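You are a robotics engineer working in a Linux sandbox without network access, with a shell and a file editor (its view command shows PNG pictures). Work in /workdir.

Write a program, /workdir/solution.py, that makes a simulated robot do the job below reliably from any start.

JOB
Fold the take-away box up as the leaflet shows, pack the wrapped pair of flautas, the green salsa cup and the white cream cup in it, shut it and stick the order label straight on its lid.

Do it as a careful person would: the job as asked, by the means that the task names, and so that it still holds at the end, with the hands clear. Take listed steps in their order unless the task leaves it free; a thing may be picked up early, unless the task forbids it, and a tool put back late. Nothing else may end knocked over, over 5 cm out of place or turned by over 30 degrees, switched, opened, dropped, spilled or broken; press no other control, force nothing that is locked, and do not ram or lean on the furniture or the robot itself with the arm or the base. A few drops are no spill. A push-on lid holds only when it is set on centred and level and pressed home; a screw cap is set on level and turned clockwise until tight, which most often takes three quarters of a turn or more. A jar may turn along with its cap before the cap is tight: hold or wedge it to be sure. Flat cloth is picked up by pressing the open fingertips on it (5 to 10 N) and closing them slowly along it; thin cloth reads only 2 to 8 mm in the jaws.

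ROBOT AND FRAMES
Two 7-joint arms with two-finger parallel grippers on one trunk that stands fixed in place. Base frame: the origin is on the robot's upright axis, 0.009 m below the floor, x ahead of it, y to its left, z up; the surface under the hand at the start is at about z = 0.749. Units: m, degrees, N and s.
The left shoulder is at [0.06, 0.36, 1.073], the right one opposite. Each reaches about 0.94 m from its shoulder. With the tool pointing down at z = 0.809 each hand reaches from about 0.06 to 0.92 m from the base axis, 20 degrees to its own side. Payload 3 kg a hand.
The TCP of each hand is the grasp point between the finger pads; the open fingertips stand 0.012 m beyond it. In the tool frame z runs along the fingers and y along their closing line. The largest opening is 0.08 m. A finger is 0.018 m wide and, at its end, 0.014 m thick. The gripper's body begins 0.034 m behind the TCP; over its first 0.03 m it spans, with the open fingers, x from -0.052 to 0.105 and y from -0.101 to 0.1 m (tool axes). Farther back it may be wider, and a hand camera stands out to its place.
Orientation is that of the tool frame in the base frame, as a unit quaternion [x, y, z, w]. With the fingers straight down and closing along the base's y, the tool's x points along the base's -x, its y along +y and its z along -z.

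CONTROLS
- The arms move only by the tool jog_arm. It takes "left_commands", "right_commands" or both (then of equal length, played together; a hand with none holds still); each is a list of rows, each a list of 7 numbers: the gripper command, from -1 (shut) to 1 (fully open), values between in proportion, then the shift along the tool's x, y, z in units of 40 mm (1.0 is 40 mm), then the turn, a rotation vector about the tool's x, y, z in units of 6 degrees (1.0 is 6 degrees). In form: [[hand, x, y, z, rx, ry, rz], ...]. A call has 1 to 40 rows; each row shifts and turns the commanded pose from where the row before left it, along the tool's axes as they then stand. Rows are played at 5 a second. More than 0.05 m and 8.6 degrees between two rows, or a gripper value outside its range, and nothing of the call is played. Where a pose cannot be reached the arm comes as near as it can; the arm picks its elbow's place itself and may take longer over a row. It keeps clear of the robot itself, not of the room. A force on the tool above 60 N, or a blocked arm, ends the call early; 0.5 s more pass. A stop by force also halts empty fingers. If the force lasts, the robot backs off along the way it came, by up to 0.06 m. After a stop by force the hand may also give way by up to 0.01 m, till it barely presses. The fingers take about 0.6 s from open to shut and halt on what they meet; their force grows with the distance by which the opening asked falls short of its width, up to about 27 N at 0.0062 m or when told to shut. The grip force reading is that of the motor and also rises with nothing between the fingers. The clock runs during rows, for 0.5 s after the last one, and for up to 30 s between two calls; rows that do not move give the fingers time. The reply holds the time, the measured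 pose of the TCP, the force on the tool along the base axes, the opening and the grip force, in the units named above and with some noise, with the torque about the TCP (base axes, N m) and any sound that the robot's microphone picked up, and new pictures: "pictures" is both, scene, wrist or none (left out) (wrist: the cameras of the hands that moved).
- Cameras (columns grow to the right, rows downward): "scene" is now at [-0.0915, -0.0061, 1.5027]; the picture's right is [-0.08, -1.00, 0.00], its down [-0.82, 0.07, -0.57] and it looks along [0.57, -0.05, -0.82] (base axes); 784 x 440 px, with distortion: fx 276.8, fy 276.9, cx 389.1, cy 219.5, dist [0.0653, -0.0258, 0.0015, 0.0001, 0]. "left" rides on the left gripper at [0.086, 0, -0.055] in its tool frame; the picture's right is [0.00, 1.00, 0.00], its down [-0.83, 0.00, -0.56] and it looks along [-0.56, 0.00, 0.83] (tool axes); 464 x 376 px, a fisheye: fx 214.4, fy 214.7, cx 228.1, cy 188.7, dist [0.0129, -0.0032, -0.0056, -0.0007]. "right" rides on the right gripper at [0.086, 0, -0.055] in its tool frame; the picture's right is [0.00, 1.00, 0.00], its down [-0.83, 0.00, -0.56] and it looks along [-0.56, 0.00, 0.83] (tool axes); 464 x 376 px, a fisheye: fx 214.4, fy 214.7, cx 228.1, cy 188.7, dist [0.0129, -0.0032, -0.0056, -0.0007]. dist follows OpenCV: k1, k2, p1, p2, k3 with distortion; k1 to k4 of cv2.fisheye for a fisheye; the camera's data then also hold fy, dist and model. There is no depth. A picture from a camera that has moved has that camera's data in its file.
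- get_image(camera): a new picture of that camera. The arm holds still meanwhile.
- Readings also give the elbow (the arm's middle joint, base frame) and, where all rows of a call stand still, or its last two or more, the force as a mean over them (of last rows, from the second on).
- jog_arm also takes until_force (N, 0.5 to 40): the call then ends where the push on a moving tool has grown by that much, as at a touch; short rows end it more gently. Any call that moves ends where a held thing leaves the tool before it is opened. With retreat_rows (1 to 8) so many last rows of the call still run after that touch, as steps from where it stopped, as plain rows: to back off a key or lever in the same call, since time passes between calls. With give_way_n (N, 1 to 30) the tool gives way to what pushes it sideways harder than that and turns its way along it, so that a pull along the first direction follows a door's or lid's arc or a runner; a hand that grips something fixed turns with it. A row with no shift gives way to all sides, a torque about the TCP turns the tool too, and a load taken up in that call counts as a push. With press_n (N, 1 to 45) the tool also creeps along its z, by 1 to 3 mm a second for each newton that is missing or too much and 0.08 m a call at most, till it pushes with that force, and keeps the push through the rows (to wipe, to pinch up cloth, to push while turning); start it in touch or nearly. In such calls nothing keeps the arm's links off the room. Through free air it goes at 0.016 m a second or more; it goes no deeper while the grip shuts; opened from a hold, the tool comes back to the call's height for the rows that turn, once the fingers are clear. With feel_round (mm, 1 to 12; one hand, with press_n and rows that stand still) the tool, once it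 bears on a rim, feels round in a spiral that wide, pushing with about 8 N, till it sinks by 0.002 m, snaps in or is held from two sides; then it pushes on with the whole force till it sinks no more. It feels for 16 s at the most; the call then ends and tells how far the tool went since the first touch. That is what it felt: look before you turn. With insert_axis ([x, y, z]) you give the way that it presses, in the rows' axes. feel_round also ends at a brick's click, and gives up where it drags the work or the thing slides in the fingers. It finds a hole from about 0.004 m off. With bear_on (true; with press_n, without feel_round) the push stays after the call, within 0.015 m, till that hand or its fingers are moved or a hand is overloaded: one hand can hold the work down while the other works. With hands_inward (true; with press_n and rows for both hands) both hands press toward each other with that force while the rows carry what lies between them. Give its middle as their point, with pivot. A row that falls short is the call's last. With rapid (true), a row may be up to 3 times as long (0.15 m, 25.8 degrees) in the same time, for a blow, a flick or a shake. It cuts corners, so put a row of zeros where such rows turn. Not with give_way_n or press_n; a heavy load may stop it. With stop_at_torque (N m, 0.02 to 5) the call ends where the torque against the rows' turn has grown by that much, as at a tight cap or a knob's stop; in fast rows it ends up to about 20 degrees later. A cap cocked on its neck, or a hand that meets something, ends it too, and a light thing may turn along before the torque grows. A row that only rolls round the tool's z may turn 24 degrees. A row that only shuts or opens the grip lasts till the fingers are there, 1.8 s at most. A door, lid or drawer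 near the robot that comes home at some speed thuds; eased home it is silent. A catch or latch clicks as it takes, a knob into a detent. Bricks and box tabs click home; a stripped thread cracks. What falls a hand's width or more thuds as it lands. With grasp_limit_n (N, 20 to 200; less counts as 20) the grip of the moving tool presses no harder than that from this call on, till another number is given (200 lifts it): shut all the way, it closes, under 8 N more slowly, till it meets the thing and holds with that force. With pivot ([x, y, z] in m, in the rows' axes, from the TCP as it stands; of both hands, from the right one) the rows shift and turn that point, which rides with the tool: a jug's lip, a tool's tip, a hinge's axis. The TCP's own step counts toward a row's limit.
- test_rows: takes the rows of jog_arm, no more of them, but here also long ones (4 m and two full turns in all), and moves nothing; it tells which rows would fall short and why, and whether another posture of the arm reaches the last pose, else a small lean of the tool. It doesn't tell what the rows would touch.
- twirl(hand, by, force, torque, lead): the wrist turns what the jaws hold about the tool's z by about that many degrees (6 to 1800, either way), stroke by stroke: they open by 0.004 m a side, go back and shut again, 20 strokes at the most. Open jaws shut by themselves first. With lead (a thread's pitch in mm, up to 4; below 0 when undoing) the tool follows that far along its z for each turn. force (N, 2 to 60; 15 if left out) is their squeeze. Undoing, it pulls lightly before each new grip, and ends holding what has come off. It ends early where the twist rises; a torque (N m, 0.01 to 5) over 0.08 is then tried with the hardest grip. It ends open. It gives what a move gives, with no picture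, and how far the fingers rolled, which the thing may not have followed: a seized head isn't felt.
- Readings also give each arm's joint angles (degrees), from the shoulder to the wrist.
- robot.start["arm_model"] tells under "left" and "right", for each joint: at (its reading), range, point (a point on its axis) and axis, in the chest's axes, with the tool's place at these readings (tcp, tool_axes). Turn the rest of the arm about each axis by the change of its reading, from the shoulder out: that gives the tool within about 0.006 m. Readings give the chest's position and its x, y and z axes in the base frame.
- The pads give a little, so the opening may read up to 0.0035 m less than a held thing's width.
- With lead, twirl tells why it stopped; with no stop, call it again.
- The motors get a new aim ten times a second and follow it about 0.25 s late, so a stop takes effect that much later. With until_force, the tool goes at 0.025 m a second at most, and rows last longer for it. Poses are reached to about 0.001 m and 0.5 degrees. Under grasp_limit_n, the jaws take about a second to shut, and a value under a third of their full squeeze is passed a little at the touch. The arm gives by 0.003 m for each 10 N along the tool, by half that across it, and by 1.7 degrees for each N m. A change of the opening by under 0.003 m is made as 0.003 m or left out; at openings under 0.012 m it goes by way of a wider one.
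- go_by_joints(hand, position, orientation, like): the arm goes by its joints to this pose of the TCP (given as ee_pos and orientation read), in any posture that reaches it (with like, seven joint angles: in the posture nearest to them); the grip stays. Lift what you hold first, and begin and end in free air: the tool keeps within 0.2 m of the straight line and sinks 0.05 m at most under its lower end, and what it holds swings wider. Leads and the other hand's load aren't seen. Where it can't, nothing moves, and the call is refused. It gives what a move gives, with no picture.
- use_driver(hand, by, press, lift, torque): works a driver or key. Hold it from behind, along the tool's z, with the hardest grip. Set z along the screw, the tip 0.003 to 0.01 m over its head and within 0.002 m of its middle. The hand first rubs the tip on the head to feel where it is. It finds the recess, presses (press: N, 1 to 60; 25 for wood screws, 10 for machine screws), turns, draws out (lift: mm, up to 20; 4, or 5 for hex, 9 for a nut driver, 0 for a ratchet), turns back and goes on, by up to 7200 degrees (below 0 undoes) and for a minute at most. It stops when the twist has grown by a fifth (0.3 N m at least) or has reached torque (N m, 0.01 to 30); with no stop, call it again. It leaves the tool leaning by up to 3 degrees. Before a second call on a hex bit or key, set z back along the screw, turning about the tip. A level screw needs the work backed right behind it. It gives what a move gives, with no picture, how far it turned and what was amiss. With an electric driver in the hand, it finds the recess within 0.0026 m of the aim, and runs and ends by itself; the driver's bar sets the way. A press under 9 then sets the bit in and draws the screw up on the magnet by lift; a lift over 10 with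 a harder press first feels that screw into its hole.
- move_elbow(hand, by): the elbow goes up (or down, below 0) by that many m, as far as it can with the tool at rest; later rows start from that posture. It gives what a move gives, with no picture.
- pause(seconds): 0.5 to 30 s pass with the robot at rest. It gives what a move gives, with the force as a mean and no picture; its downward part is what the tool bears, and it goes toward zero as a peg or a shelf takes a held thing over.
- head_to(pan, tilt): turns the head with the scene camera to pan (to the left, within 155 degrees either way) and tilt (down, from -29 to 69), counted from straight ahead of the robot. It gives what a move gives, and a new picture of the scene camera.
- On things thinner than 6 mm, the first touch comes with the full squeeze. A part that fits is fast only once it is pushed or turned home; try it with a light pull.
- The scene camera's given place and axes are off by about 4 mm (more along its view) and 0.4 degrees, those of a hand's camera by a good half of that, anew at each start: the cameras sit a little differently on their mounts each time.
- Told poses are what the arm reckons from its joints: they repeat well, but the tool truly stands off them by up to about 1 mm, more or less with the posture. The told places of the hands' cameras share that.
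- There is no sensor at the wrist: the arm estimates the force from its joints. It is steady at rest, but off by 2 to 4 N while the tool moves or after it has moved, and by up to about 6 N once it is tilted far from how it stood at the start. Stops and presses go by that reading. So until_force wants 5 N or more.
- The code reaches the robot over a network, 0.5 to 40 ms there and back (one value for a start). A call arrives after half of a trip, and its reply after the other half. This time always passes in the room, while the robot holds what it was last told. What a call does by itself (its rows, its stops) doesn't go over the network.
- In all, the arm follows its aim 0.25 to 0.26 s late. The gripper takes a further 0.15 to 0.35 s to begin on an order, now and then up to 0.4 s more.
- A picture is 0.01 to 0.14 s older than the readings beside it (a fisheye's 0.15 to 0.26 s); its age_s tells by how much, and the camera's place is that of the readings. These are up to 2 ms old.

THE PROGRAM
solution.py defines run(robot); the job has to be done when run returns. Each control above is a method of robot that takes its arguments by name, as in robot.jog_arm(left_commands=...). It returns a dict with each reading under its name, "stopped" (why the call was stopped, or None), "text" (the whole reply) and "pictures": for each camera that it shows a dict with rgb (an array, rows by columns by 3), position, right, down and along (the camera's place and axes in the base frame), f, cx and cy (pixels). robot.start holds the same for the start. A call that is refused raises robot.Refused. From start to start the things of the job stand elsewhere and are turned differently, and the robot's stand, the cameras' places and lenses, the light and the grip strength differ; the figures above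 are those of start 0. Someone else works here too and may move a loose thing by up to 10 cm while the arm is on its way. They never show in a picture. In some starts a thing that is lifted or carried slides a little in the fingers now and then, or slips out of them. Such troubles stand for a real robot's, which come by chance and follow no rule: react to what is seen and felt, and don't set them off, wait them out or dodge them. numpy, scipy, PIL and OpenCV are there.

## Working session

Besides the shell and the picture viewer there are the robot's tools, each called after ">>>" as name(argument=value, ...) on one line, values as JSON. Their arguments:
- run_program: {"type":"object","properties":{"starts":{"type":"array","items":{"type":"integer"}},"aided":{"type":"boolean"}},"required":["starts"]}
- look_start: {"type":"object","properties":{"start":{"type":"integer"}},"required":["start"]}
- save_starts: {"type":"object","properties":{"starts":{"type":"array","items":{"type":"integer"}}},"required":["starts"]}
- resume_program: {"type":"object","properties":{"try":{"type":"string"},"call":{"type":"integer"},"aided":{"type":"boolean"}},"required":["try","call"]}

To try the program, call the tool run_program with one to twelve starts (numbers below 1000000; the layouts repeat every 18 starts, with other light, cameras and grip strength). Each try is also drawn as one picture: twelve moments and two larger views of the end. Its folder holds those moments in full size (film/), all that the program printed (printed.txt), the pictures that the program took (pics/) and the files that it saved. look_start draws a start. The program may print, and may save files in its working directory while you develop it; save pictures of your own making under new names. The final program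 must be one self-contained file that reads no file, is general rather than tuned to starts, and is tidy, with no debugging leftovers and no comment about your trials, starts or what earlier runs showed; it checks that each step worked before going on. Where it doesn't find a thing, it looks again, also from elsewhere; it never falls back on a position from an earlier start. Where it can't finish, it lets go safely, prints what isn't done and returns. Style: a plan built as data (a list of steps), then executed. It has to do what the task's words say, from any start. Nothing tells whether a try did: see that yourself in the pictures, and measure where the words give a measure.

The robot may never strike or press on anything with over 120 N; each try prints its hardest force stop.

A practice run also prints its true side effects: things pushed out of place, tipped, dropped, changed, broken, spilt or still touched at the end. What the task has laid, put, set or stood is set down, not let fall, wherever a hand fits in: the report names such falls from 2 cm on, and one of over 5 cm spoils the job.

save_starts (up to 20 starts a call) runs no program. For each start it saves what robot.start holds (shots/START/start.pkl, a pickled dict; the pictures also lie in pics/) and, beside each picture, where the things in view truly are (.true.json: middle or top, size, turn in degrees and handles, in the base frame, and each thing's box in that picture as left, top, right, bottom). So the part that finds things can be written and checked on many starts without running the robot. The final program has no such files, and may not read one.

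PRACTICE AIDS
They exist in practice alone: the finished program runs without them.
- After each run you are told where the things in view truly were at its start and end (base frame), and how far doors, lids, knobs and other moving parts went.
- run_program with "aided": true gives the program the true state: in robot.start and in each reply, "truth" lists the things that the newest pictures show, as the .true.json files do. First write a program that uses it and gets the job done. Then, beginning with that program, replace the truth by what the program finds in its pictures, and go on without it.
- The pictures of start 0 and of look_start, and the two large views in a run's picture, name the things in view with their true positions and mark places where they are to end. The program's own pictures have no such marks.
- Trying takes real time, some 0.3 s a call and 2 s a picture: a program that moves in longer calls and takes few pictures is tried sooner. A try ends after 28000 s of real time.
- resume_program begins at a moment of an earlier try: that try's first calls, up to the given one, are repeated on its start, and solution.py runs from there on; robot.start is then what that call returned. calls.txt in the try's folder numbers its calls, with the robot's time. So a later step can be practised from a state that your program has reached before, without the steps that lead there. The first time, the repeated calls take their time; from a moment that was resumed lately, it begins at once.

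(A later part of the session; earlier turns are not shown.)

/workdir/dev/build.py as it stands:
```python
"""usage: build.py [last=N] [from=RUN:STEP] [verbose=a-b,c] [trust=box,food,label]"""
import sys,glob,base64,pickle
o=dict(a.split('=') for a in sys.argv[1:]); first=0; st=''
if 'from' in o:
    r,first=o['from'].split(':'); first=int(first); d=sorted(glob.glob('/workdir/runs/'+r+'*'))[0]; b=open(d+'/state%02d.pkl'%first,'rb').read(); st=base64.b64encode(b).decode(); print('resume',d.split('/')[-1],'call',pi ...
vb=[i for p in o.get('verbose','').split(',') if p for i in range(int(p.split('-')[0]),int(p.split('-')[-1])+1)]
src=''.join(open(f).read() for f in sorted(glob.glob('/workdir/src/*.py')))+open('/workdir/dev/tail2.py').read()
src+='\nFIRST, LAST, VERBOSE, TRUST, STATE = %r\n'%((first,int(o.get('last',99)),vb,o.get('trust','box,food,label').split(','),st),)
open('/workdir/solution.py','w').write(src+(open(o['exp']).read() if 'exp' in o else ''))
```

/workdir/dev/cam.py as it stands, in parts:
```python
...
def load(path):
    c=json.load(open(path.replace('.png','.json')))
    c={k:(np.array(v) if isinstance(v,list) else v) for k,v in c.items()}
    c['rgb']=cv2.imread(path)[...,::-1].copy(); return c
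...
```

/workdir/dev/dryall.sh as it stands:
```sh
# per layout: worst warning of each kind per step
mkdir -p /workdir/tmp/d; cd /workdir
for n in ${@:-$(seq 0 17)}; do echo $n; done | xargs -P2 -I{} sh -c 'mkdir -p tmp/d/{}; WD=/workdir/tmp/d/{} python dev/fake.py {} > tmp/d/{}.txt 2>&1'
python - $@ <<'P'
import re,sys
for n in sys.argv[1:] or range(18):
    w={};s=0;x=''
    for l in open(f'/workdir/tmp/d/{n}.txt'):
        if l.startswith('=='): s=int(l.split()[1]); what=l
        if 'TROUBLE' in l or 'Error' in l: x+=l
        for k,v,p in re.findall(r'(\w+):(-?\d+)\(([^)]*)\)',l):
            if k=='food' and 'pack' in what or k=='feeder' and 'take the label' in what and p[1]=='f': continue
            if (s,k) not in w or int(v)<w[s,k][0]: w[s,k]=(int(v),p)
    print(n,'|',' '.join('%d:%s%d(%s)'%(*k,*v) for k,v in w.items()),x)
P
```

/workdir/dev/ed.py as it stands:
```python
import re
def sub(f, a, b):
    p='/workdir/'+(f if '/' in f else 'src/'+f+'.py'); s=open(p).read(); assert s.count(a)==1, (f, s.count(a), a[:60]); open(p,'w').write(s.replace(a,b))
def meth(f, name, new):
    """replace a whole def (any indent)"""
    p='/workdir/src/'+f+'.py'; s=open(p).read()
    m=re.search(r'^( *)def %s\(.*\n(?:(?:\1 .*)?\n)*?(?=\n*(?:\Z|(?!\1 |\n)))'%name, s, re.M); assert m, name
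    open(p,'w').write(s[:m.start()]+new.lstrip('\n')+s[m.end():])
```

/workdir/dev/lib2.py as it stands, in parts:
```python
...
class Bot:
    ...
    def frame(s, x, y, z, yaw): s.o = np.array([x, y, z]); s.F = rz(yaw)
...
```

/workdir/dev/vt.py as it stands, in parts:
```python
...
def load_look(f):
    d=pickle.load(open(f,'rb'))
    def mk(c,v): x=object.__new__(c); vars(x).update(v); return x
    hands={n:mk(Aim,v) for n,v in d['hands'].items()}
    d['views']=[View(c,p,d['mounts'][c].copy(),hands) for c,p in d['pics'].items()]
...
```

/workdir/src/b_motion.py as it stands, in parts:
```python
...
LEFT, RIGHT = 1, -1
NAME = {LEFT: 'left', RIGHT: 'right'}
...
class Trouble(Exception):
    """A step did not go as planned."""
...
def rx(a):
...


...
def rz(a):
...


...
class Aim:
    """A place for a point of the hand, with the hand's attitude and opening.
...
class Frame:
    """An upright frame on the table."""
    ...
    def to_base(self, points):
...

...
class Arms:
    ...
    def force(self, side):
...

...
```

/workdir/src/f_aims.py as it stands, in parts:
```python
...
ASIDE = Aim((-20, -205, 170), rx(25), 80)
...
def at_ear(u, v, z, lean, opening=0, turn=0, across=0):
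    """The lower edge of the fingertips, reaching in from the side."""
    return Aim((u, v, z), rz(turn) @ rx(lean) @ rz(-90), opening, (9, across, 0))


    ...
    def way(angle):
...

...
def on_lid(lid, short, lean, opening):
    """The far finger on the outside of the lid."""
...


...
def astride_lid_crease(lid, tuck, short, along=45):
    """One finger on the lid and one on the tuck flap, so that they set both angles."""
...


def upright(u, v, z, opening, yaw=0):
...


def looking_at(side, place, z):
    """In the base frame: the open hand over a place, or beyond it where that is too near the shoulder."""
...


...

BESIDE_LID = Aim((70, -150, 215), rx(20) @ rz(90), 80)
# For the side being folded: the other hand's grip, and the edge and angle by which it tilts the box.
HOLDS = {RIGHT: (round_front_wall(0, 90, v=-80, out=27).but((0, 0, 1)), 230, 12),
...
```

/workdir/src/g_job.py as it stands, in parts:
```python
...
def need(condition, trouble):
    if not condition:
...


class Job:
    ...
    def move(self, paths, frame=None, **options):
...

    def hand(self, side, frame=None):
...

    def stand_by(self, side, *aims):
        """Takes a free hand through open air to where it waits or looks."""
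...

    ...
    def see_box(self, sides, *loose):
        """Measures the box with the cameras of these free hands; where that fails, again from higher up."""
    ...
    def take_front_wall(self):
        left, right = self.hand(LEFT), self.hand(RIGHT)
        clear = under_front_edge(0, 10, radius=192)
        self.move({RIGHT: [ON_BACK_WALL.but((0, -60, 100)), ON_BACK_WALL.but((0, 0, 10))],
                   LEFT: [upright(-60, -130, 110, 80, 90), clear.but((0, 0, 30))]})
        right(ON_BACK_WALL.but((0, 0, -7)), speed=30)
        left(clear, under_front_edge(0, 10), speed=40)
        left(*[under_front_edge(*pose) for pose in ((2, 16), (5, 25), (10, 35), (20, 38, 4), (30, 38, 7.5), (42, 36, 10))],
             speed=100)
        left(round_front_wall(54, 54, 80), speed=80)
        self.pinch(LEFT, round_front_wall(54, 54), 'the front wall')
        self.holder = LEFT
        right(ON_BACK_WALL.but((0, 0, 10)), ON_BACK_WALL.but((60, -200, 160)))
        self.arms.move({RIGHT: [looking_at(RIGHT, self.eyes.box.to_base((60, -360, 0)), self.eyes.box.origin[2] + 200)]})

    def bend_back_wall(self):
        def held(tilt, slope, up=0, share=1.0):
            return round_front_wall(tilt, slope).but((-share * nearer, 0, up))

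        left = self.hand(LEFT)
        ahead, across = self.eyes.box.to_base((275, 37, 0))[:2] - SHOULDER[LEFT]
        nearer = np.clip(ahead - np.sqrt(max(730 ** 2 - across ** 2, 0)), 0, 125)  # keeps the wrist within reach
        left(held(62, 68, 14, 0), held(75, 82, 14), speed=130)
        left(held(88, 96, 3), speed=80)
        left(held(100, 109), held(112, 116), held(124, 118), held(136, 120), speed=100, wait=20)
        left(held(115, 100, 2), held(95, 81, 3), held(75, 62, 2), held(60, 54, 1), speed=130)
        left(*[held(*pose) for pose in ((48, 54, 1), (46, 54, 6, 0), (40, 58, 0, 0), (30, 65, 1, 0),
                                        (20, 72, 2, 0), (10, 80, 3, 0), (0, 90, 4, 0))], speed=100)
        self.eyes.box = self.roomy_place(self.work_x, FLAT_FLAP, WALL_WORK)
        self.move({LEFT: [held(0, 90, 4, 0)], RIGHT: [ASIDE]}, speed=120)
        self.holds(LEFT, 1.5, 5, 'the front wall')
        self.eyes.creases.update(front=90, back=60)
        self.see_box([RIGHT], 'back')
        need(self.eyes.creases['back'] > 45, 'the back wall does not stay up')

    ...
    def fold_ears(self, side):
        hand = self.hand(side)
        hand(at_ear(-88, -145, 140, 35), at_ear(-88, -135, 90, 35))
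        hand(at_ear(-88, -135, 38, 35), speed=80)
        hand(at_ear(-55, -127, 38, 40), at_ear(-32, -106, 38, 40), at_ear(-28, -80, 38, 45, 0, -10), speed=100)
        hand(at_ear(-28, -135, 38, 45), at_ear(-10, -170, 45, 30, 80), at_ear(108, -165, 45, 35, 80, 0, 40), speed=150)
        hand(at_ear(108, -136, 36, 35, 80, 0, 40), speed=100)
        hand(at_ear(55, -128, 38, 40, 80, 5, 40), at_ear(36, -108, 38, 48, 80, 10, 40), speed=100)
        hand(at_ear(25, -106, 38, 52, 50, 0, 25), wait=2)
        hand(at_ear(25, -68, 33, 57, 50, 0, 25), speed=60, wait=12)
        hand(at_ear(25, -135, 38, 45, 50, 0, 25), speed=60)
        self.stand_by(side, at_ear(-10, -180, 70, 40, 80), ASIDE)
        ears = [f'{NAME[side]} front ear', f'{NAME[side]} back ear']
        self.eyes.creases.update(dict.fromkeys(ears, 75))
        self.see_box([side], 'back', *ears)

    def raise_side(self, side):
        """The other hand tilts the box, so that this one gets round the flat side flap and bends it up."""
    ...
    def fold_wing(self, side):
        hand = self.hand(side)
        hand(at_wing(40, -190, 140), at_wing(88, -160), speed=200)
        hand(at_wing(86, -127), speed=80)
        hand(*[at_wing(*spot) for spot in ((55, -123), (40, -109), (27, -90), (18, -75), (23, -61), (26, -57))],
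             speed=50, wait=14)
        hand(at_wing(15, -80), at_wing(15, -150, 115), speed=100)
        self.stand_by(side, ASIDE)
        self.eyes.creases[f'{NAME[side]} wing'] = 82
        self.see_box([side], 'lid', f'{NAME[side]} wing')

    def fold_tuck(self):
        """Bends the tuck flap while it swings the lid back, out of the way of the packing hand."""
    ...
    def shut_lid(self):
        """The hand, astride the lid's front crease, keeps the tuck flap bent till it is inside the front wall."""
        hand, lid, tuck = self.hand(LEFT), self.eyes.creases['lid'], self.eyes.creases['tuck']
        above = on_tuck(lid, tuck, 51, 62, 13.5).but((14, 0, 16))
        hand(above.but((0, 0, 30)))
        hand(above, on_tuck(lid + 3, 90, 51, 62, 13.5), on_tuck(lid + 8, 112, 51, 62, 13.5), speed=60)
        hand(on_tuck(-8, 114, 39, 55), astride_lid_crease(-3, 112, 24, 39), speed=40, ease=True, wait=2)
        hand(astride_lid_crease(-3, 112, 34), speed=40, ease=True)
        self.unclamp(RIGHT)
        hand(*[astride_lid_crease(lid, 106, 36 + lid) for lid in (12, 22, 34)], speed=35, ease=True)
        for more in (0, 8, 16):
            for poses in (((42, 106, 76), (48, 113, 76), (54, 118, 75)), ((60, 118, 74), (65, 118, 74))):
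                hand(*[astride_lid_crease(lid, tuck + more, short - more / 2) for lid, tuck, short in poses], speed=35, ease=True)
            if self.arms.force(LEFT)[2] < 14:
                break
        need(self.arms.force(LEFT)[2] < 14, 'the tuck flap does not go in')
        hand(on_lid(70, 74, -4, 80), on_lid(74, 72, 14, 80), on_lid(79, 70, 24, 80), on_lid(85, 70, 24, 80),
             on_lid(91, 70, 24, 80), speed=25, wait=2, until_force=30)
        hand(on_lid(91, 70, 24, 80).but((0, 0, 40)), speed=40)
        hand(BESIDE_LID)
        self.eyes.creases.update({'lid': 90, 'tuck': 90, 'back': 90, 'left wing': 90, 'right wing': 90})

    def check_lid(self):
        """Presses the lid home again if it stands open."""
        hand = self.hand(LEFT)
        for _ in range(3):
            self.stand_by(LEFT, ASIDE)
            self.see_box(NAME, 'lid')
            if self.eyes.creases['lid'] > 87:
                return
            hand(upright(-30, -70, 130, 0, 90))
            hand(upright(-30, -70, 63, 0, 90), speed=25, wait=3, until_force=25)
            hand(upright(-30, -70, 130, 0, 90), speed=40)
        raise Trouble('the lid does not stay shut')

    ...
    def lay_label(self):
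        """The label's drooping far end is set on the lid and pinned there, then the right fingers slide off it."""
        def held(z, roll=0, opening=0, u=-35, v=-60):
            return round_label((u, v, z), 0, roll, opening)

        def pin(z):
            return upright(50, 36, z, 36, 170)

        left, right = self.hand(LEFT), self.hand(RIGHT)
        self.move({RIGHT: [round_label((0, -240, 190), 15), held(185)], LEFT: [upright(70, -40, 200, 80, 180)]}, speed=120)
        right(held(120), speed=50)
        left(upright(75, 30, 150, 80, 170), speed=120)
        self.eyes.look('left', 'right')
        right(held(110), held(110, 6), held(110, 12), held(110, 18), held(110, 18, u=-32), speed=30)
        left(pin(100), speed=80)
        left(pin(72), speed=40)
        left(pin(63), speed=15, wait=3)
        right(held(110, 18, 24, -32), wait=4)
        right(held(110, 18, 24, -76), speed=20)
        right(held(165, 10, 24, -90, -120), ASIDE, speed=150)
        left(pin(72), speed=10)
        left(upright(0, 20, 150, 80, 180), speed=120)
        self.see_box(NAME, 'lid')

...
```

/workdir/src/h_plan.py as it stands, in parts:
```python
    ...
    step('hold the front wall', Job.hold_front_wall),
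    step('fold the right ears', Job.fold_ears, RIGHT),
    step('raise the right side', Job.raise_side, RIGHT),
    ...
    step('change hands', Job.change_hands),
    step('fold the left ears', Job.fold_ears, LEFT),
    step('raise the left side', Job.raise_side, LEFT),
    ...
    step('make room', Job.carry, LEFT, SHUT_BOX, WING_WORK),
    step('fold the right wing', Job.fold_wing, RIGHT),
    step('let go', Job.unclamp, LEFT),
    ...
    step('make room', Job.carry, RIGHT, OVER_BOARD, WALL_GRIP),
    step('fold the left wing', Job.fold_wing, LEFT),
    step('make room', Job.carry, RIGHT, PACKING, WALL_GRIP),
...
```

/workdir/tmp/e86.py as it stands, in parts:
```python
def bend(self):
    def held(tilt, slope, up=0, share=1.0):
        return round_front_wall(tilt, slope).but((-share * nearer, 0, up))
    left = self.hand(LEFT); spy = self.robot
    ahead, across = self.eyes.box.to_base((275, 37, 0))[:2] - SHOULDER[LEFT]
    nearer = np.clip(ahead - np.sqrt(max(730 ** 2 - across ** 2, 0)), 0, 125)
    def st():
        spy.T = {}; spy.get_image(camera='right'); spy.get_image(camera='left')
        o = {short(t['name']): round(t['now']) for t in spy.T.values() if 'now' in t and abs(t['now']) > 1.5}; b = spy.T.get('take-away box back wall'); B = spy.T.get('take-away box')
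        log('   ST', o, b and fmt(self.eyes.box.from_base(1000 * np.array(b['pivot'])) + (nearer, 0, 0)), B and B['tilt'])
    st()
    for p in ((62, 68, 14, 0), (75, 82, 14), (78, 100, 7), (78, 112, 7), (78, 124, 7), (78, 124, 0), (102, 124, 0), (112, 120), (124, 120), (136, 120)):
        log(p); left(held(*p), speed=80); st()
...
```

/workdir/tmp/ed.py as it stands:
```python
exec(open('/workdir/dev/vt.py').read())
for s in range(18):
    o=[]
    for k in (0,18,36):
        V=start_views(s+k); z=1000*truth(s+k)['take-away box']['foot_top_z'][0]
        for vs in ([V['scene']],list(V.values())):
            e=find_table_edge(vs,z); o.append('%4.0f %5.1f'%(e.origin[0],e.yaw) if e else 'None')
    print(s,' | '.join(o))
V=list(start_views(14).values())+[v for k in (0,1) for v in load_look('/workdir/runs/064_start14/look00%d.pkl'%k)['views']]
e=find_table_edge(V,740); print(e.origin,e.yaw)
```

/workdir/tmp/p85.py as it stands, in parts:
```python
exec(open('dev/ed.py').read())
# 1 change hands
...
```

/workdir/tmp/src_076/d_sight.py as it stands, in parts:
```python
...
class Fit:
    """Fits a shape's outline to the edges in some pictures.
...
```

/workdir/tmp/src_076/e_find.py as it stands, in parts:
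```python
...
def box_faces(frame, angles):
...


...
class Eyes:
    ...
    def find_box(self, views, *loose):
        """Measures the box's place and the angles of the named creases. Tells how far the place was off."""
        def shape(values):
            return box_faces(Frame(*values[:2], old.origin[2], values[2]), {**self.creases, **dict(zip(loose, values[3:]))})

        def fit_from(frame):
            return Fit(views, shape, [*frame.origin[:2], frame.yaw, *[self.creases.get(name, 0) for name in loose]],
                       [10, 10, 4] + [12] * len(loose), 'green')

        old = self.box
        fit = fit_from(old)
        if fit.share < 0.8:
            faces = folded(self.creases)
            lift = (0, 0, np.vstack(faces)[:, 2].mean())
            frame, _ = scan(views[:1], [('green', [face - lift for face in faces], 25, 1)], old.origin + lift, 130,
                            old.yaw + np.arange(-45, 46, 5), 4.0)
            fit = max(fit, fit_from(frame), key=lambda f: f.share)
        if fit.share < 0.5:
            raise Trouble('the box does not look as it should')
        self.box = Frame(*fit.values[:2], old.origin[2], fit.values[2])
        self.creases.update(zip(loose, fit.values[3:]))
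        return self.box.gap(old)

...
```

```bash
cd /workdir
cat > tmp/p87.py <<'EOF'
exec(open('dev/ed.py').read())
sub('g_job','''        self.arms.move({RIGHT: [looking_at(RIGHT, self.eyes.box.to_base((60, -360, 0)), self.eyes.box.origin[2] + 200)]})

    def bend_back_wall(self):
''','''
    def bend_back_wall(self):
        """Tips the floor over the back crease, while the right hand keeps the blank's far end from sliding away."""
''')
sub('g_job','''        left = self.hand(LEFT)
        ahead, across''','''        def pin(z, v=-55):
            return upright(275 - nearer, v, z, 0, 90)

        left, right = self.hand(LEFT), self.hand(RIGHT)
        ahead, across''')
sub('g_job','''        left(held(62, 68, 14, 0), held(75, 82, 14), speed=130)
        left(held(88, 96, 3), speed=80)
        left(held(100, 109), held(112, 116), held(124, 118), held(136, 120), speed=100, wait=20)
''','''        right(pin(130, -260))
        left(held(58, 68, 18, 0), held(67, 84, 18), held(72, 98, 5), speed=130)
        right(pin(70), pin(12), speed=180)
        right(pin(-3), speed=25)
        left(held(85, 100, 3), held(100, 108, 3), held(114, 116, 2), speed=80)
        right(pin(60), pin(130, -260), speed=180)
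        left(held(124, 118, 1), held(136, 120), speed=80, wait=10)
        self.arms.move({RIGHT: [looking_at(RIGHT, self.eyes.box.to_base((60, -360, 0)), self.eyes.box.origin[2] + 200)]})
''')
sub('g_job','''        hand(on_lid(70, 74, -4, 80), on_lid(74, 72, 14, 80), on_lid(79, 70, 24, 80), on_lid(85, 70, 24, 80),
             on_lid(91, 70, 24, 80), speed=25, wait=2, until_force=30)
''','''        hand(astride_lid_crease(74, 109, 74, 27), on_lid(75, 74, -3, 80), speed=25, ease=True)
        jammed = hand(on_lid(77, 72, 14, 80), *[on_lid(lid, 70, 24, 80) for lid in (80, 85, 91)],
                      speed=25, wait=2, until_force=30)
''')
sub('g_job','''        hand(BESIDE_LID)
        self.eyes.creases.update({'lid': 90''','''        need(not jammed, 'the lid does not go down')
        hand(BESIDE_LID)
        self.eyes.creases.update({'lid': 90''')
sub('g_job','''            for poses in (((42, 106, 76), (48, 113, 76), (54, 118, 75)), ((60, 118, 74), (65, 118, 74))):
                hand(*[astride_lid_crease(lid, tuck + more, short - more / 2) for lid, tuck, short in poses], speed=35, ease=True)
            if self.arms.force(LEFT)[2] < 14:
                break
        need(self.arms.force(LEFT)[2] < 14, 'the tuck flap does not go in')
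''','''            way = [astride_lid_crease(lid, tuck + more, short, along) for lid, tuck, short, along in TUCKING]
            hand(*way[:3], speed=35, ease=True)
            jammed = hand(*way[3:], speed=25, ease=True, until_force=20)
            if not jammed:
                break
        need(not jammed, 'the tuck flap does not go in')
''')
sub('f_aims','''BESIDE_LID = ''','''TUCKING = ((42, 106, 76, 45), (48, 113, 76, 45), (54, 118, 75, 45), (60, 118, 74, 45), (65, 117, 74, 42), (70, 113, 74, 35))
BESIDE_LID = ''')
sub('h_plan',"Job.fold_wing, RIGHT)","Job.fold_wing, RIGHT, tries=3)")
sub('h_plan',"Job.fold_wing, LEFT)","Job.fold_wing, LEFT, tries=3)")
sub('h_plan',"Job.fold_ears, RIGHT)","Job.fold_ears, RIGHT, tries=2)")
sub('h_plan',"Job.fold_ears, LEFT)","Job.fold_ears, LEFT, tries=2)")
EOF
python tmp/p87.py && python dev/build.py trust= last=4 && sh dev/dryall.sh 2>&1 | tail -40; grep -h "box \[" runs/085_start[03467]/log.txt | grep -E "FE|LW|TF" | cut -d']' -f3 | tr '\n' ';'; cat src/d_sight.py
```

```text
0 | 2:platform5(lfB) 3:arms-45(block/w5) 4:joint2(r4) 
1 | 3:arms-51(w7/w5) 
2 | 3:arms-36(w7/w5) 
3 | 3:arms-17(block/w5) 
4 | 3:arms-24(block/w5) 
5 | 3:arms-39(block/w5) 
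6 | 2:platform6(lbody) 3:arms-37(block/w5) 
7 | 3:arms-21(block/w5) 
8 | 3:arms-39(block/w5) 
9 | 3:arms-24(block/w5) 
10 | 3:arms-28(block/w5) 
11 | 3:arms-23(block/w5) 
12 | 3:arms-16(block/w5) 
13 | 3:arms-18(block/w5) 
14 | 3:arms-26(block/w5) 
15 | 3:arms-33(block/w5) 
16 | 3:arms-41(block/w5) 
17 | 3:arms-29(block/w5) 
 BW 67/68 RFE 75/77 RBE 75/nan; BW 94/88 LFE 75/nan LBE 75/nan; L 0/-1 RLW 83/82; L 0/-1 LLW 82/81; L -58/nan TF 71/nan; L -24/nan TF 68/69; BW 64/64 RFE 75/78 RBE 76/nan; BW 91/88 LFE 75/nan LBE 76/nan; L 2/-1 RLW 83/82; L 1/-1 LLW 83/81; L -58/nan TF 70/nan; L -26/nan TF 66/70; BW 67/67 RFE 75/77 RBE 76/nan; BW 88/88 LFE 75/nan LBE 76/nan; L -0/-1 RLW 83/83; L -0/-1 LLW 83/81; L -58/nan TF 71/nan; L -25/nan TF 66/69; BW 68/68 RFE 75/78 RBE 75/nan; BW 92/88 LFE 75/nan LBE 75/nan; L 0/-1 RLW 83/81; L 0/-1 LLW 83/82; L -58/nan TF 71/nan; L -25/nan TF 68/70; BW 66/66 RFE 75/78 RBE 76/nan; BW 93/88 LFE 75/nan LBE 75/nan; L 1/-1 RLW 83/83; L 1/-1 LLW 83/81; L -58/-58 TF 71/nan; L -26/nan TF 67/69;

# ---------------------------------------------------------------- pictures

def ramp(value, low, high):
    return np.clip((value - low) / (high - low), 0, 1)


def rectangle(x0, x1, y0, y1, z=0.0):
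    return np.array([(x0, y0, z), (x1, y0, z), (x1, y1, z), (x0, y1, z)], float)


def disc(radius, z=0.0):
    angles = np.arange(0, 360, 10)
    return np.stack([radius * cos(angles), radius * sin(angles), np.full(len(angles), z)], 1)


def hand_blocks(opening):
    """Point clouds, in tool axes from the fingertips, whose hulls enclose a hand."""
    def block(xs, ys, ups):
        return np.array([(x, y, -up) for x in xs for y in ys for up in ups], float)

    half = opening / 2
    parts = [block((-20, 19), (y, y + 26), (47, 110)) for y in range(-104, 104, 26)]
    for s in (-1, 1):
        parts.append(np.vstack([block((-11, 11), (s * (half - 2), s * (half + 15)), (-2,)),
                                block((-12, 12), (s * (half - 2), s * (half + 28)), (35, 50))]))
    return parts, [block((-55, 45), (-45, 45), (50, 280)), block((30, 112), (-18, 18), (55, 110))]


class View:
    """A picture with its camera. The mount holds the camera's shift and turn from its told place."""

    def __init__(self, camera, picture, mount, hands):
        self.camera, self.lens, self.mount = camera, picture, mount
        self.rgb = cv2.GaussianBlur(np.asarray(picture['rgb'], np.float32), (0, 0), 0.7)
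        self.position = 1000 * np.asarray(picture['position'], float)
        self.axes = np.array([picture['right'], picture['down'], picture['along']], float)
        self.paints = {}
        rows, columns = np.indices(self.rgb.shape[:2])
        inside = np.hypot(columns - picture['cx'], rows - picture['cy']) < picture['f'] * 1.06
        self.clear = np.float32(inside | (picture['model'] != 'fisheye'))
        for name, hand in hands.items():
            near, far = hand_blocks(hand.opening)
            for part in near if name == camera else near + far:
                points = hand.place + part @ hand.axes.T
                if np.all((points - self.position) @ self.axes[2] > -20):
                    cv2.fillConvexPoly(self.clear, cv2.convexHull(np.int32(self.project(points))), 0.0)

    def project(self, points, mount=None):
        mount = self.mount if mount is None else mount
        ray = (np.asarray(points, float) - self.position) @ self.axes.T - mount[:3]
        x, y, z = np.moveaxis(ray - np.cross(np.radians(mount[3:]), ray), -1, 0)
        k = self.lens['dist']
        if self.lens['model'] == 'fisheye':
            r = np.hypot(x, y) + 1e-9
            angle = np.arctan2(r, z)
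            scale = angle * np.polyval([*k[::-1], 1], np.minimum(angle, 1.3) ** 2) / r
            x, y = x * scale, y * scale
        else:
            z = np.maximum(z, np.hypot(x, y) / 20 + 1e-6)
            x, y = x / z, y / z
            r2 = np.minimum(x * x + y * y, 3.0)
            scale = np.polyval([k[4], k[1], k[0], 1], r2) + 2 * k[2] * y + 2 * k[3] * x
            x, y = x * scale + k[3] * r2, y * scale + k[2] * r2
        return np.stack([self.lens['f'] * x + self.lens['cx'], self.lens['fy'] * y + self.lens['cy']], -1)

    def paint(self, name):
        """How much each pixel is of the named colour, from 0 to 1."""
        if name not in self.paints:
            self.paints[name] = np.float32(PAINTS[name](*np.moveaxis(self.rgb + 4, -1, 0)))
        return self.paints[name]

    def plan(self, image, grid):
        """The image as seen at a grid of points, and where it is known."""
        pixels = self.project(grid)
        return sample(image, pixels), sample(self.clear, pixels)


def sample(image, pixels):
    return cv2.remap(image, np.float32(pixels[..., 0]), np.float32(pixels[..., 1]), cv2.INTER_LINEAR)


def greyness(r, g, b):
    return np.minimum(np.minimum(r, g), b) / np.maximum(np.maximum(r, g), b)


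def filled(paint):
    return np.maximum(paint, ndimage.binary_erosion(ndimage.binary_fill_holes(paint > 0.4)))


def roughness(image):
    return cv2.blur(np.abs(image - cv2.GaussianBlur(image, (0, 0), 4)), (9, 9))


PAINTS = {
    'green': lambda r, g, b: ramp(1 - np.maximum(r, b) / g, 0.05, 0.15),
    'lime': lambda r, g, b: ramp(g / r, 0.9, 1.0) * ramp(1 - b / g, 0.12, 0.28) * ramp(r / b, 1.0, 1.15),
    'pink': lambda r, g, b: filled(ramp(r / g, 1.2, 1.35) * ramp((r - g) / np.maximum(r - b, 1), 0.68, 0.8)),
    'orange': lambda r, g, b: ramp(1 - b / r, 0.38, 0.6) * ramp(g / b, 1.15, 1.35) * ramp(r / g, 1.1, 1.25),
    'white': lambda r, g, b: ramp(greyness(r, g, b), 0.72, 0.86) * ramp(g, 60, 200),
    'dim white': lambda r, g, b: ramp(greyness(r, g, b), 0.62, 0.78) * ramp(r, 25, 55),
    'pale': lambda r, g, b: ramp(g / np.maximum(r, b), 0.8, 0.95) * ramp(r, 60, 130),
    'checked': lambda r, g, b: ramp(roughness(g / r), 0.04, 0.1) * ramp(cv2.blur(r / np.maximum(g, b), (9, 9)), 1.05, 1.15),
    'grey': lambda r, g, b: ramp(greyness(r + 25, g + 25, b + 25), 0.68, 0.9),
    'light': lambda r, g, b: np.minimum(np.minimum(r, g), b) / 255,
}


def level_grid(middle, reach, cell):
    """Points of a level plane around the middle; rows run along x, columns along y."""
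    xs, ys = (cell * np.arange(-(n // cell), n // cell + 1) for n in np.broadcast_to(reach, 2))
    return np.stack([*np.meshgrid(xs, ys, indexing='ij'), np.zeros((len(xs), len(ys)))], -1) + middle


def scan(views, pattern, middle, reach, yaws=(0,), cell=2.0):
    """Slides and turns a pattern over a level plane. Gives the best frame and its score.

    The pattern lists (paint, polygons, margin, weight): the polygons are to show the paint,
    and a margin around them is not.
    """
    size = cell * np.ceil(max(np.linalg.norm(np.vstack(polygons), axis=1).max() + margin
                              for _, polygons, margin, _ in pattern) / cell)
    places, grid = level_grid(middle, reach, cell), level_grid(middle, np.add(reach, size), cell)
    eye = np.mean([view.position for view in views], 0) - middle
    maps = {}
    for paint in {part[0] for part in pattern}:
        seen, known = np.swapaxes([view.plan(view.paint(paint), grid) for view in views], 0, 1)
        maps[paint] = ((seen * known).sum(0) + 0.003) / (known.sum(0) + 0.01)
    best = (None, -np.inf)
    for yaw in yaws:
        scores = 0
        for paint, polygons, margin, weight in pattern:
            outside = np.ones((2 * round(size / cell) + 1,) * 2, np.uint8)
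            for polygon in polygons:
                rays = polygon @ rz(yaw).T - eye
                flat = eye - rays * eye[2] / np.minimum(rays[:, 2:], -eye[2] / 4)
                cv2.fillPoly(outside, [np.int32(np.round((flat[:, 1::-1] + size) / cell * 16))], 0, shift=4)
            distance = cell * cv2.distanceTransform(outside, cv2.DIST_L2, 5)
            inner, ring = distance == 0, (distance > 0) & (distance <= margin)
            template = np.float32(inner / inner.sum() - ring / max(ring.sum(), 1))
            scores = scores + weight * cv2.matchTemplate(maps[paint], template, cv2.TM_CCORR)
        if scores.max() > best[1]:
            best = Frame(*places[np.unravel_index(scores.argmax(), scores.shape)], yaw), float(scores.max())
    return best


def trace(view, polygons, paint, reach):
    """Follows the outline of some polygons in a picture and finds the edge that is near it.

    Gives for each find its blend of the polygons' corners, the edge's pixel and the normal,
    and how many places were tried.
    """
    corners = np.vstack(polygons)
    ends = np.cumsum([len(polygon) for polygon in polygons])
    following = np.concatenate([np.roll(ring, -1) for ring in np.split(np.arange(len(corners)), ends[:-1])])
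    counts = np.ceil(np.linalg.norm(corners[following] - corners, axis=1) / 7 + 1e-6).astype(int)
    first = np.repeat(np.arange(len(corners)), counts)
    starts = np.concatenate([np.arange(n) / n for n in counts])[:, None]
    own, rise = np.eye(len(corners))[first], np.eye(len(corners))[following[first]] - np.eye(len(corners))[first]
    blend = own + (starts + 0.5 / counts[first, None]) * rise
    begins, pixels = view.project((own + starts * rise) @ corners), view.project(blend @ corners)
    normals = (pixels - begins)[:, ::-1] * (1, -1)
    normals /= np.linalg.norm(normals, axis=1, keepdims=True) + 1e-9

    cover = np.zeros([3 * n for n in view.clear.shape], np.uint8)
    for ring in np.split(begins, np.cumsum(counts)[ends[:-1] - 1]):
        cv2.fillPoly(cover, [np.int32(np.round(ring * 24))], 255, shift=3)
    near = sample(cover, 3 * (pixels[:, None] + np.array([-5, -3, -0.7, 0.7, 3, 5])[:, None] * normals[:, None])) > 127
    outward, inward = near[:, :2].all(1) & ~near[:, 3:].any(1), near[:, 4:].all(1) & ~near[:, :3].any(1)
    normals[inward] *= -1
    offsets = np.arange(-reach - 3, reach + 3.1, 0.5)
    lines = pixels[:, None] + offsets[:, None] * normals[:, None]
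    known = ndimage.minimum_filter1d(sample(view.clear, lines), 13) > 0.99
    tried = (outward | inward) & known[:, len(offsets) // 2]

    colours = sample(view.rgb, lines)
    if paint:
        shares = sample(view.paint(paint), lines)
        steps = (shares[:, :-12] + shares[:, 4:-8] - shares[:, 8:-4] - shares[:, 12:]) / 2
    else:
        steps = np.sqrt(np.linalg.norm(np.log((colours[:, 3:-9] + 20) / (colours[:, 9:-3] + 20)), axis=2)) * 1.5
    steps = steps * known[:, 6:-6]
    pick = np.argmax(steps * (1 - 0.3 * np.abs(offsets[6:-6]) / reach), 1)
    each = np.arange(len(pick))
    window = colours[each[:, None], pick[:, None] + np.arange(13)]
    contrast = window[:, 0] - window[:, -1]
    mix = np.einsum('ijk,ik->ij', window - window[:, -1:], contrast) / (np.sum(contrast ** 2, 1, keepdims=True) + 1e-6)
    edges = pixels + (offsets[pick] + 0.5 * (np.clip(mix, 0, 1).sum(1) - 0.5))[:, None] * normals
    found = tried & (steps[each, pick] > 0.4)
    return blend[found], edges[found], normals[found], int(tried.sum())


class Fit:
    """Fits a shape's outline to the edges in some pictures.

    The shape makes polygons from the values; the slack tells how far each value may be off.
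    It finds the values, their spread and the share of the outline that lies on an edge.
    The mounts of the cameras named in adjust are fitted too.
    """

    def __init__(self, views, shape, guess, slack, paint=None, reaches=(14, 8, 4, 3), adjust=()):
        count = len(guess)
        prior = np.concatenate([guess, np.zeros(6 * len(adjust))])
        slack = np.concatenate([slack, np.tile([2, 2, 3, 0.2, 0.2, 0.2], len(adjust))])
        change = np.zeros(len(prior))

        def misses(change):
            values = prior + slack * change
            corners = np.vstack(shape(values[:count]))
            mounts = dict(zip(adjust, values[count:].reshape(-1, 6)))
            return np.concatenate([np.sum((view.project(blend @ corners, mounts.get(view.camera)) - edges) * normals, 1)
                                   for view, (blend, edges, normals, _) in zip(views, finds)])

        for reach in reaches:
            finds = [trace(view, shape((prior + slack * change)[:count]), paint, reach) for view in views]
            for _ in range(4):
                miss = misses(change)
                slopes = np.stack([(misses(change + 1e-3 * unit) - miss) / 1e-3 for unit in np.eye(len(change))], 1)
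                weighted = slopes.T / (1 + (miss / (0.3 * reach)) ** 2) / max(4, reach)
                firmness = weighted @ slopes + np.eye(len(change))
                change = change - np.linalg.solve(firmness, weighted @ miss + change)
        values = prior + slack * change
        self.values, self.mounts = values[:count], dict(zip(adjust, values[count:].reshape(-1, 6)))
        self.spread = (slack * np.sqrt(np.diag(np.linalg.inv(firmness))))[:count]
        self.share = np.sum(np.abs(misses(change)) < 2) / max(sum(find[3] for find in finds), 20)
```

```bash
cd /workdir && cp src/g_job.py tmp/g_keep.py && for v in "Aim((275 - nearer, v, z), rx(15))" "Aim((275 - nearer, v, z), rx(25) @ rz(-45))" "at_ear(275 - nearer, v, z, 35)"; do cp tmp/g_keep.py src/g_job.py; python - "$v" <<'EOF'
import sys
exec(open('dev/ed.py').read())
sub('g_job','upright(275 - nearer, v, z, 0, 90)',sys.argv[1])
EOF
echo "$v"; python dev/build.py trust= last=4 && sh dev/dryall.sh 0 1 2 5 6 8 16 7 2>&1 | tail -40; done
```

```text
Aim((275 - nearer, v, z), rx(15))
0 | 2:platform5(lfB) 3:arms-37(w7/w5) 4:joint1(r4) 
1 | 3:arms-44(w7/fore2) 
2 | 3:arms-39(w7/w5) 
5 | 3:arms-35(w7/w5) 
6 | 2:platform6(lbody) 3:arms-31(w7/w5) 
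8 | 3:arms-30(w7/w5) 
16 | 3:arms-34(w7/w5) 
7 | 3:arms-30(w7/w5) 
Aim((275 - nearer, v, z), rx(25) @ rz(-45))
0 | 2:platform5(lfB) 3:arms-7(w7/fore2) 4:joint1(r4) 
1 | 3:arms-13(w7/fore2) 
2 | 3:table-9(rbody) 3:arms-8(w7/fore2) 
5 | 3:arms-6(w7/fore2) 
6 | 2:platform6(lbody) 3:arms-4(w7/w5) 
8 | 3:arms-3(w7/w5) 
16 | 3:arms-6(w7/fore2) 
7 | 3:arms-4(w7/w5) 
at_ear(275 - nearer, v, z, 35)
0 | 2:platform5(lfB) 4:joint1(r4) 
1 |  
2 | 3:table-11(rblock) 
5 | 3:table-8(rblock) 
6 | 2:platform6(lbody) 3:table-8(rblock) 
8 |  
16 |  
7 |  
```

```bash
cd /workdir && python - <<'EOF'
exec(open('dev/ed.py').read())
sub('g_job','at_ear(275 - nearer, v, z, 35)','Aim((275 - nearer, v, z), rx(35) @ rz(-90), 0, (-9, 0, 0))')
sub('g_job','def pin(z, v=-55)','def pin(z, v=-62)')
sub('g_job','right(pin(-3), speed=25)','right(pin(-1), speed=25)')
sub('f_aims','The lower edge of the fingertips','The inner edge of the fingertips')
EOF
python dev/build.py trust= last=5 && sh dev/dryall.sh 2>&1 | tail -40; cat dev/vt.py | head -40
```

```text
0 | 2:platform5(lfB) 4:joint1(r4) 5:joint1(r4) 5:IK-7() 
1 |  
2 |  
3 |  
4 |  
5 | 5:joint3(r4) 
6 | 2:platform6(lbody) 
7 |  
8 |  
9 |  
10 |  
11 |  
12 |  
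13 |  
14 |  
15 |  
16 |  
17 |  
"""helpers for offline vision tests"""
import sys, pickle, glob, json, time, numpy as np, cv2
sys.path.insert(0,'/workdir/dev')
from cols import truth
for f in sorted(glob.glob('/workdir/src/*.py')): exec(compile(open(f).read(),f,'exec'))
np.set_printoptions(precision=1,suppress=True,linewidth=200)
def hands_of(r):
    out={}
    for n in ('left','right'):
        ax=Rotation.from_quat(r[n+'_orientation']).as_matrix()
        out[n]=Aim(1000*np.array(r[n+'_ee_pos'])+12*ax[:,2],ax@DOWN,1000*r[n+'_gripper_width'])
    return out
def start_views(s):
    r=pickle.load(open(f'/workdir/shots/{s}/start.pkl','rb'))
    return {c:View(c,p,np.zeros(6),hands_of(r)) for c,p in r['pictures'].items()}
def draw(v,polys=(),paint=None,sc=1.5,txt='',reach=3,fill=None):
    im=cv2.resize(np.uint8((v.rgb/255)**.8*255*(.5+.5*v.clear[...,None]))[...,::-1],None,fx=sc,fy=sc,interpolation=cv2.INTER_CUBIC)
    if fill: im[...,2]=np.maximum(im[...,2],cv2.resize(np.uint8(255*v.paint(fill)),im.shape[1::-1]))
    px=lambda p:tuple(np.int32(((p+.5)*sc-.5)*8).tolist())
    for P in polys:
        q=v.project(np.vstack([np.linspace(a,b,8) for a,b in zip(P,np.roll(P,-1,0))]))
        l=im.copy(); cv2.polylines(l,[np.int32(((q+.5)*sc-.5)*8)],True,(255,0,255),1,cv2.LINE_AA,3); im=cv2.addWeighted(l,.5,im,.5,0)
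    if len(polys) and paint!='no':
        b,e,n,_=trace(v,polys,paint,reach)
        for p in e: cv2.circle(im,px(p),10,(0,0,255),-1,cv2.LINE_AA,3)
    if v.camera!='scene': im=im[::-1,::-1].copy()
    cv2.putText(im,txt,(4,16),0,.5,(0,255,255),1); return im
def sheet(ims,cols=3,out='/workdir/tmp/m.png'):
    h=max(i.shape[0] for i in ims); w=max(i.shape[1] for i in ims); g=np.zeros((-(-len(ims)//cols)*h,cols*w,3),np.uint8)
    for k,im in enumerate(ims): g[k//cols*h:k//cols*h+im.shape[0],k%cols*w:k%cols*w+im.shape[1]]=im
    cv2.imwrite(out,g)
def load_look(f):
    d=pickle.load(open(f,'rb'))
    def mk(c,v): x=object.__new__(c); vars(x).update(v); return x
    hands={n:mk(Aim,v) for n,v in d['hands'].items()}
    d['views']=[View(c,p,d['mounts'][c].copy(),hands) for c,p in d['pics'].items()]
    d['box']=d['box'] and mk(Frame,d['box']); d['file']=f; return d
```

```bash
cd /workdir && cat > tmp/v6.py <<'EOF'
exec(open('/workdir/dev/vt.py').read())
for f in sorted(glob.glob('runs/085*/look*.pkl')+glob.glob('runs/076_start[47]/look*.pkl')):
    d=pickle.load(open(f,'rb'))
    if not ('check' in d['step'][1] or '076' in f and 'label' in d['step'][1] and len(d['pics'])==2 or '085_start1/look042' in f): continue
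    d=load_look(f); old=d['box']; o=[]
    for g in (90,70,45,20):
        sh=lambda v: box_faces(Frame(*v[:2],old.origin[2],v[2]),{**d['creases'],'lid':v[3]})
        F=Fit(d['views'],sh,[*old.origin[:2],old.yaw,g],[10,10,4,12],'green'); o.append('%.1f(%.2f)'%(F.values[3],F.share))
    t=d['T'].get('take-away box lid')
    print(f[5:],d['step'][0],t and t['now'],*o)
EOF
python tmp/v6.py
```

```text
076_start4/look039.pkl 33 90.9 90.7(0.81) 79.3(0.68) 65.2(0.58) 23.0(0.57)
076_start4/look040.pkl 33 82.4 82.5(0.91) 82.5(0.91) 55.3(0.67) 45.0(0.63)
076_start4/look042.pkl 34 84.7 85.7(0.86) 85.6(0.85) 58.2(0.57) 22.4(0.56)
076_start7/look041.pkl 33 90.9 89.7(0.86) 78.6(0.75) 64.6(0.67) 23.7(0.63)
076_start7/look042.pkl 33 83.7 83.5(0.89) 83.4(0.89) 54.0(0.64) 29.2(0.56)
076_start7/look044.pkl 34 87.0 86.0(0.84) 85.9(0.84) 55.3(0.58) 24.6(0.54)
085_start0/look039.pkl 32 None 97.9(0.90) 75.5(0.90) 54.9(0.75) 20.1(0.71)
085_start0/look044.pkl 36 None 93.4(0.80) 71.6(0.80) 53.3(0.63) 28.5(0.47)
085_start1/look039.pkl 32 None 89.6(0.65) 87.7(0.64) 44.9(0.55) 20.0(0.82)
085_start1/look042.pkl 34 53.3 90.5(0.31) 54.7(0.16) 54.0(0.60) 38.3(0.12)
085_start3/look039.pkl 32 None 96.2(0.92) 86.4(0.91) 53.3(0.76) 23.8(0.48)
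085_start3/look044.pkl 36 None 93.5(0.79) 87.2(0.80) 53.4(0.61) 44.6(0.62)
085_start4/look040.pkl 32 None 97.7(0.89) 75.5(0.90) 53.6(0.73) 37.9(0.71)
085_start4/look045.pkl 36 None 94.0(0.79) 72.0(0.79) 55.0(0.63) 22.2(0.62)
085_start6/look039.pkl 32 None 96.0(0.92) 74.3(0.92) 52.2(0.76) 26.0(0.48)
085_start6/look044.pkl 36 None 92.9(0.81) 88.1(0.81) 53.1(0.66) 46.0(0.54)
085_start7/look039.pkl 32 None 98.7(0.92) 87.7(0.91) 55.1(0.76) 22.1(0.46)
085_start7/look044.pkl 36 None 94.2(0.81) 87.7(0.81) 52.7(0.65) 22.1(0.48)
```

```bash
cd /workdir && python - <<'EOF'
exec(open('dev/ed.py').read())
sub('e_find','''        def fit_from(frame):
            return Fit(views, shape, [*frame.origin[:2], frame.yaw, *[self.creases.get(name, 0) for name in loose]],''','''        def fit_from(frame, bent=1.0):
            return Fit(views, shape, [*frame.origin[:2], frame.yaw, *[bent * self.creases.get(name, 0) for name in loose]],''')
sub('e_find','''            fit = max(fit, fit_from(frame), key=lambda f: f.share)
''','''            fit = max(fit, fit_from(frame), key=lambda f: f.share)
            sprung_back = max((fit_from(old, bent) for bent in (0.75, 0.5, 0.25)), key=lambda f: f.share)
            fit = sprung_back if sprung_back.share > fit.share + 0.1 else fit
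''')
sub('g_job','''            self.stand_by(LEFT, ASIDE)
            self.see_box(NAME, 'lid')
            if self.eyes.creases['lid'] > 87:''','''            self.stand_by(LEFT, OVER_LID)
            self.see_box(NAME, 'lid')
            if self.eyes.creases['lid'] > 87:''')
sub('g_job','''        raise Trouble('the lid does not stay shut')''','''        need(self.eyes.creases['lid'] > 80, 'the lid does not stay shut')''')
sub('g_job','''        hand(BESIDE_LID)
        self.eyes.creases.update({'lid': 90''','''        self.eyes.creases.update({'lid': 90''')
sub('g_job','LEFT: [upright(70, -40, 200, 80, 180)]','LEFT: [OVER_LID]')
sub('f_aims','# For the side being folded','OVER_LID = upright(70, -40, 200, 80, 180)\n# For the side being folded')
sub('g_job','''        ears = [f'{NAME[side]} front ear', f'{NAME[side]} back ear']
        self.eyes.creases.update(dict.fromkeys(ears, 75))
        self.see_box([side], 'back', *ears)
''','''        ears = [f'{NAME[side]} front ear', f'{NAME[side]} back ear']
        self.eyes.creases.update(dict.fromkeys(ears, 75))
        self.see_box([side], 'back', *ears)
        need(all(self.eyes.creases[ear] > 45 for ear in ears), 'an ear does not stay in')
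''')
sub('g_job','''        self.see_box([side], 'lid', f'{NAME[side]} wing')
''','''        self.see_box([side], 'lid', f'{NAME[side]} wing')
        need(self.eyes.creases[f'{NAME[side]} wing'] > 65, 'the wing does not stay in')
''')
EOF
python dev/build.py trust= verbose=3,31
```

```text
(no output)
```

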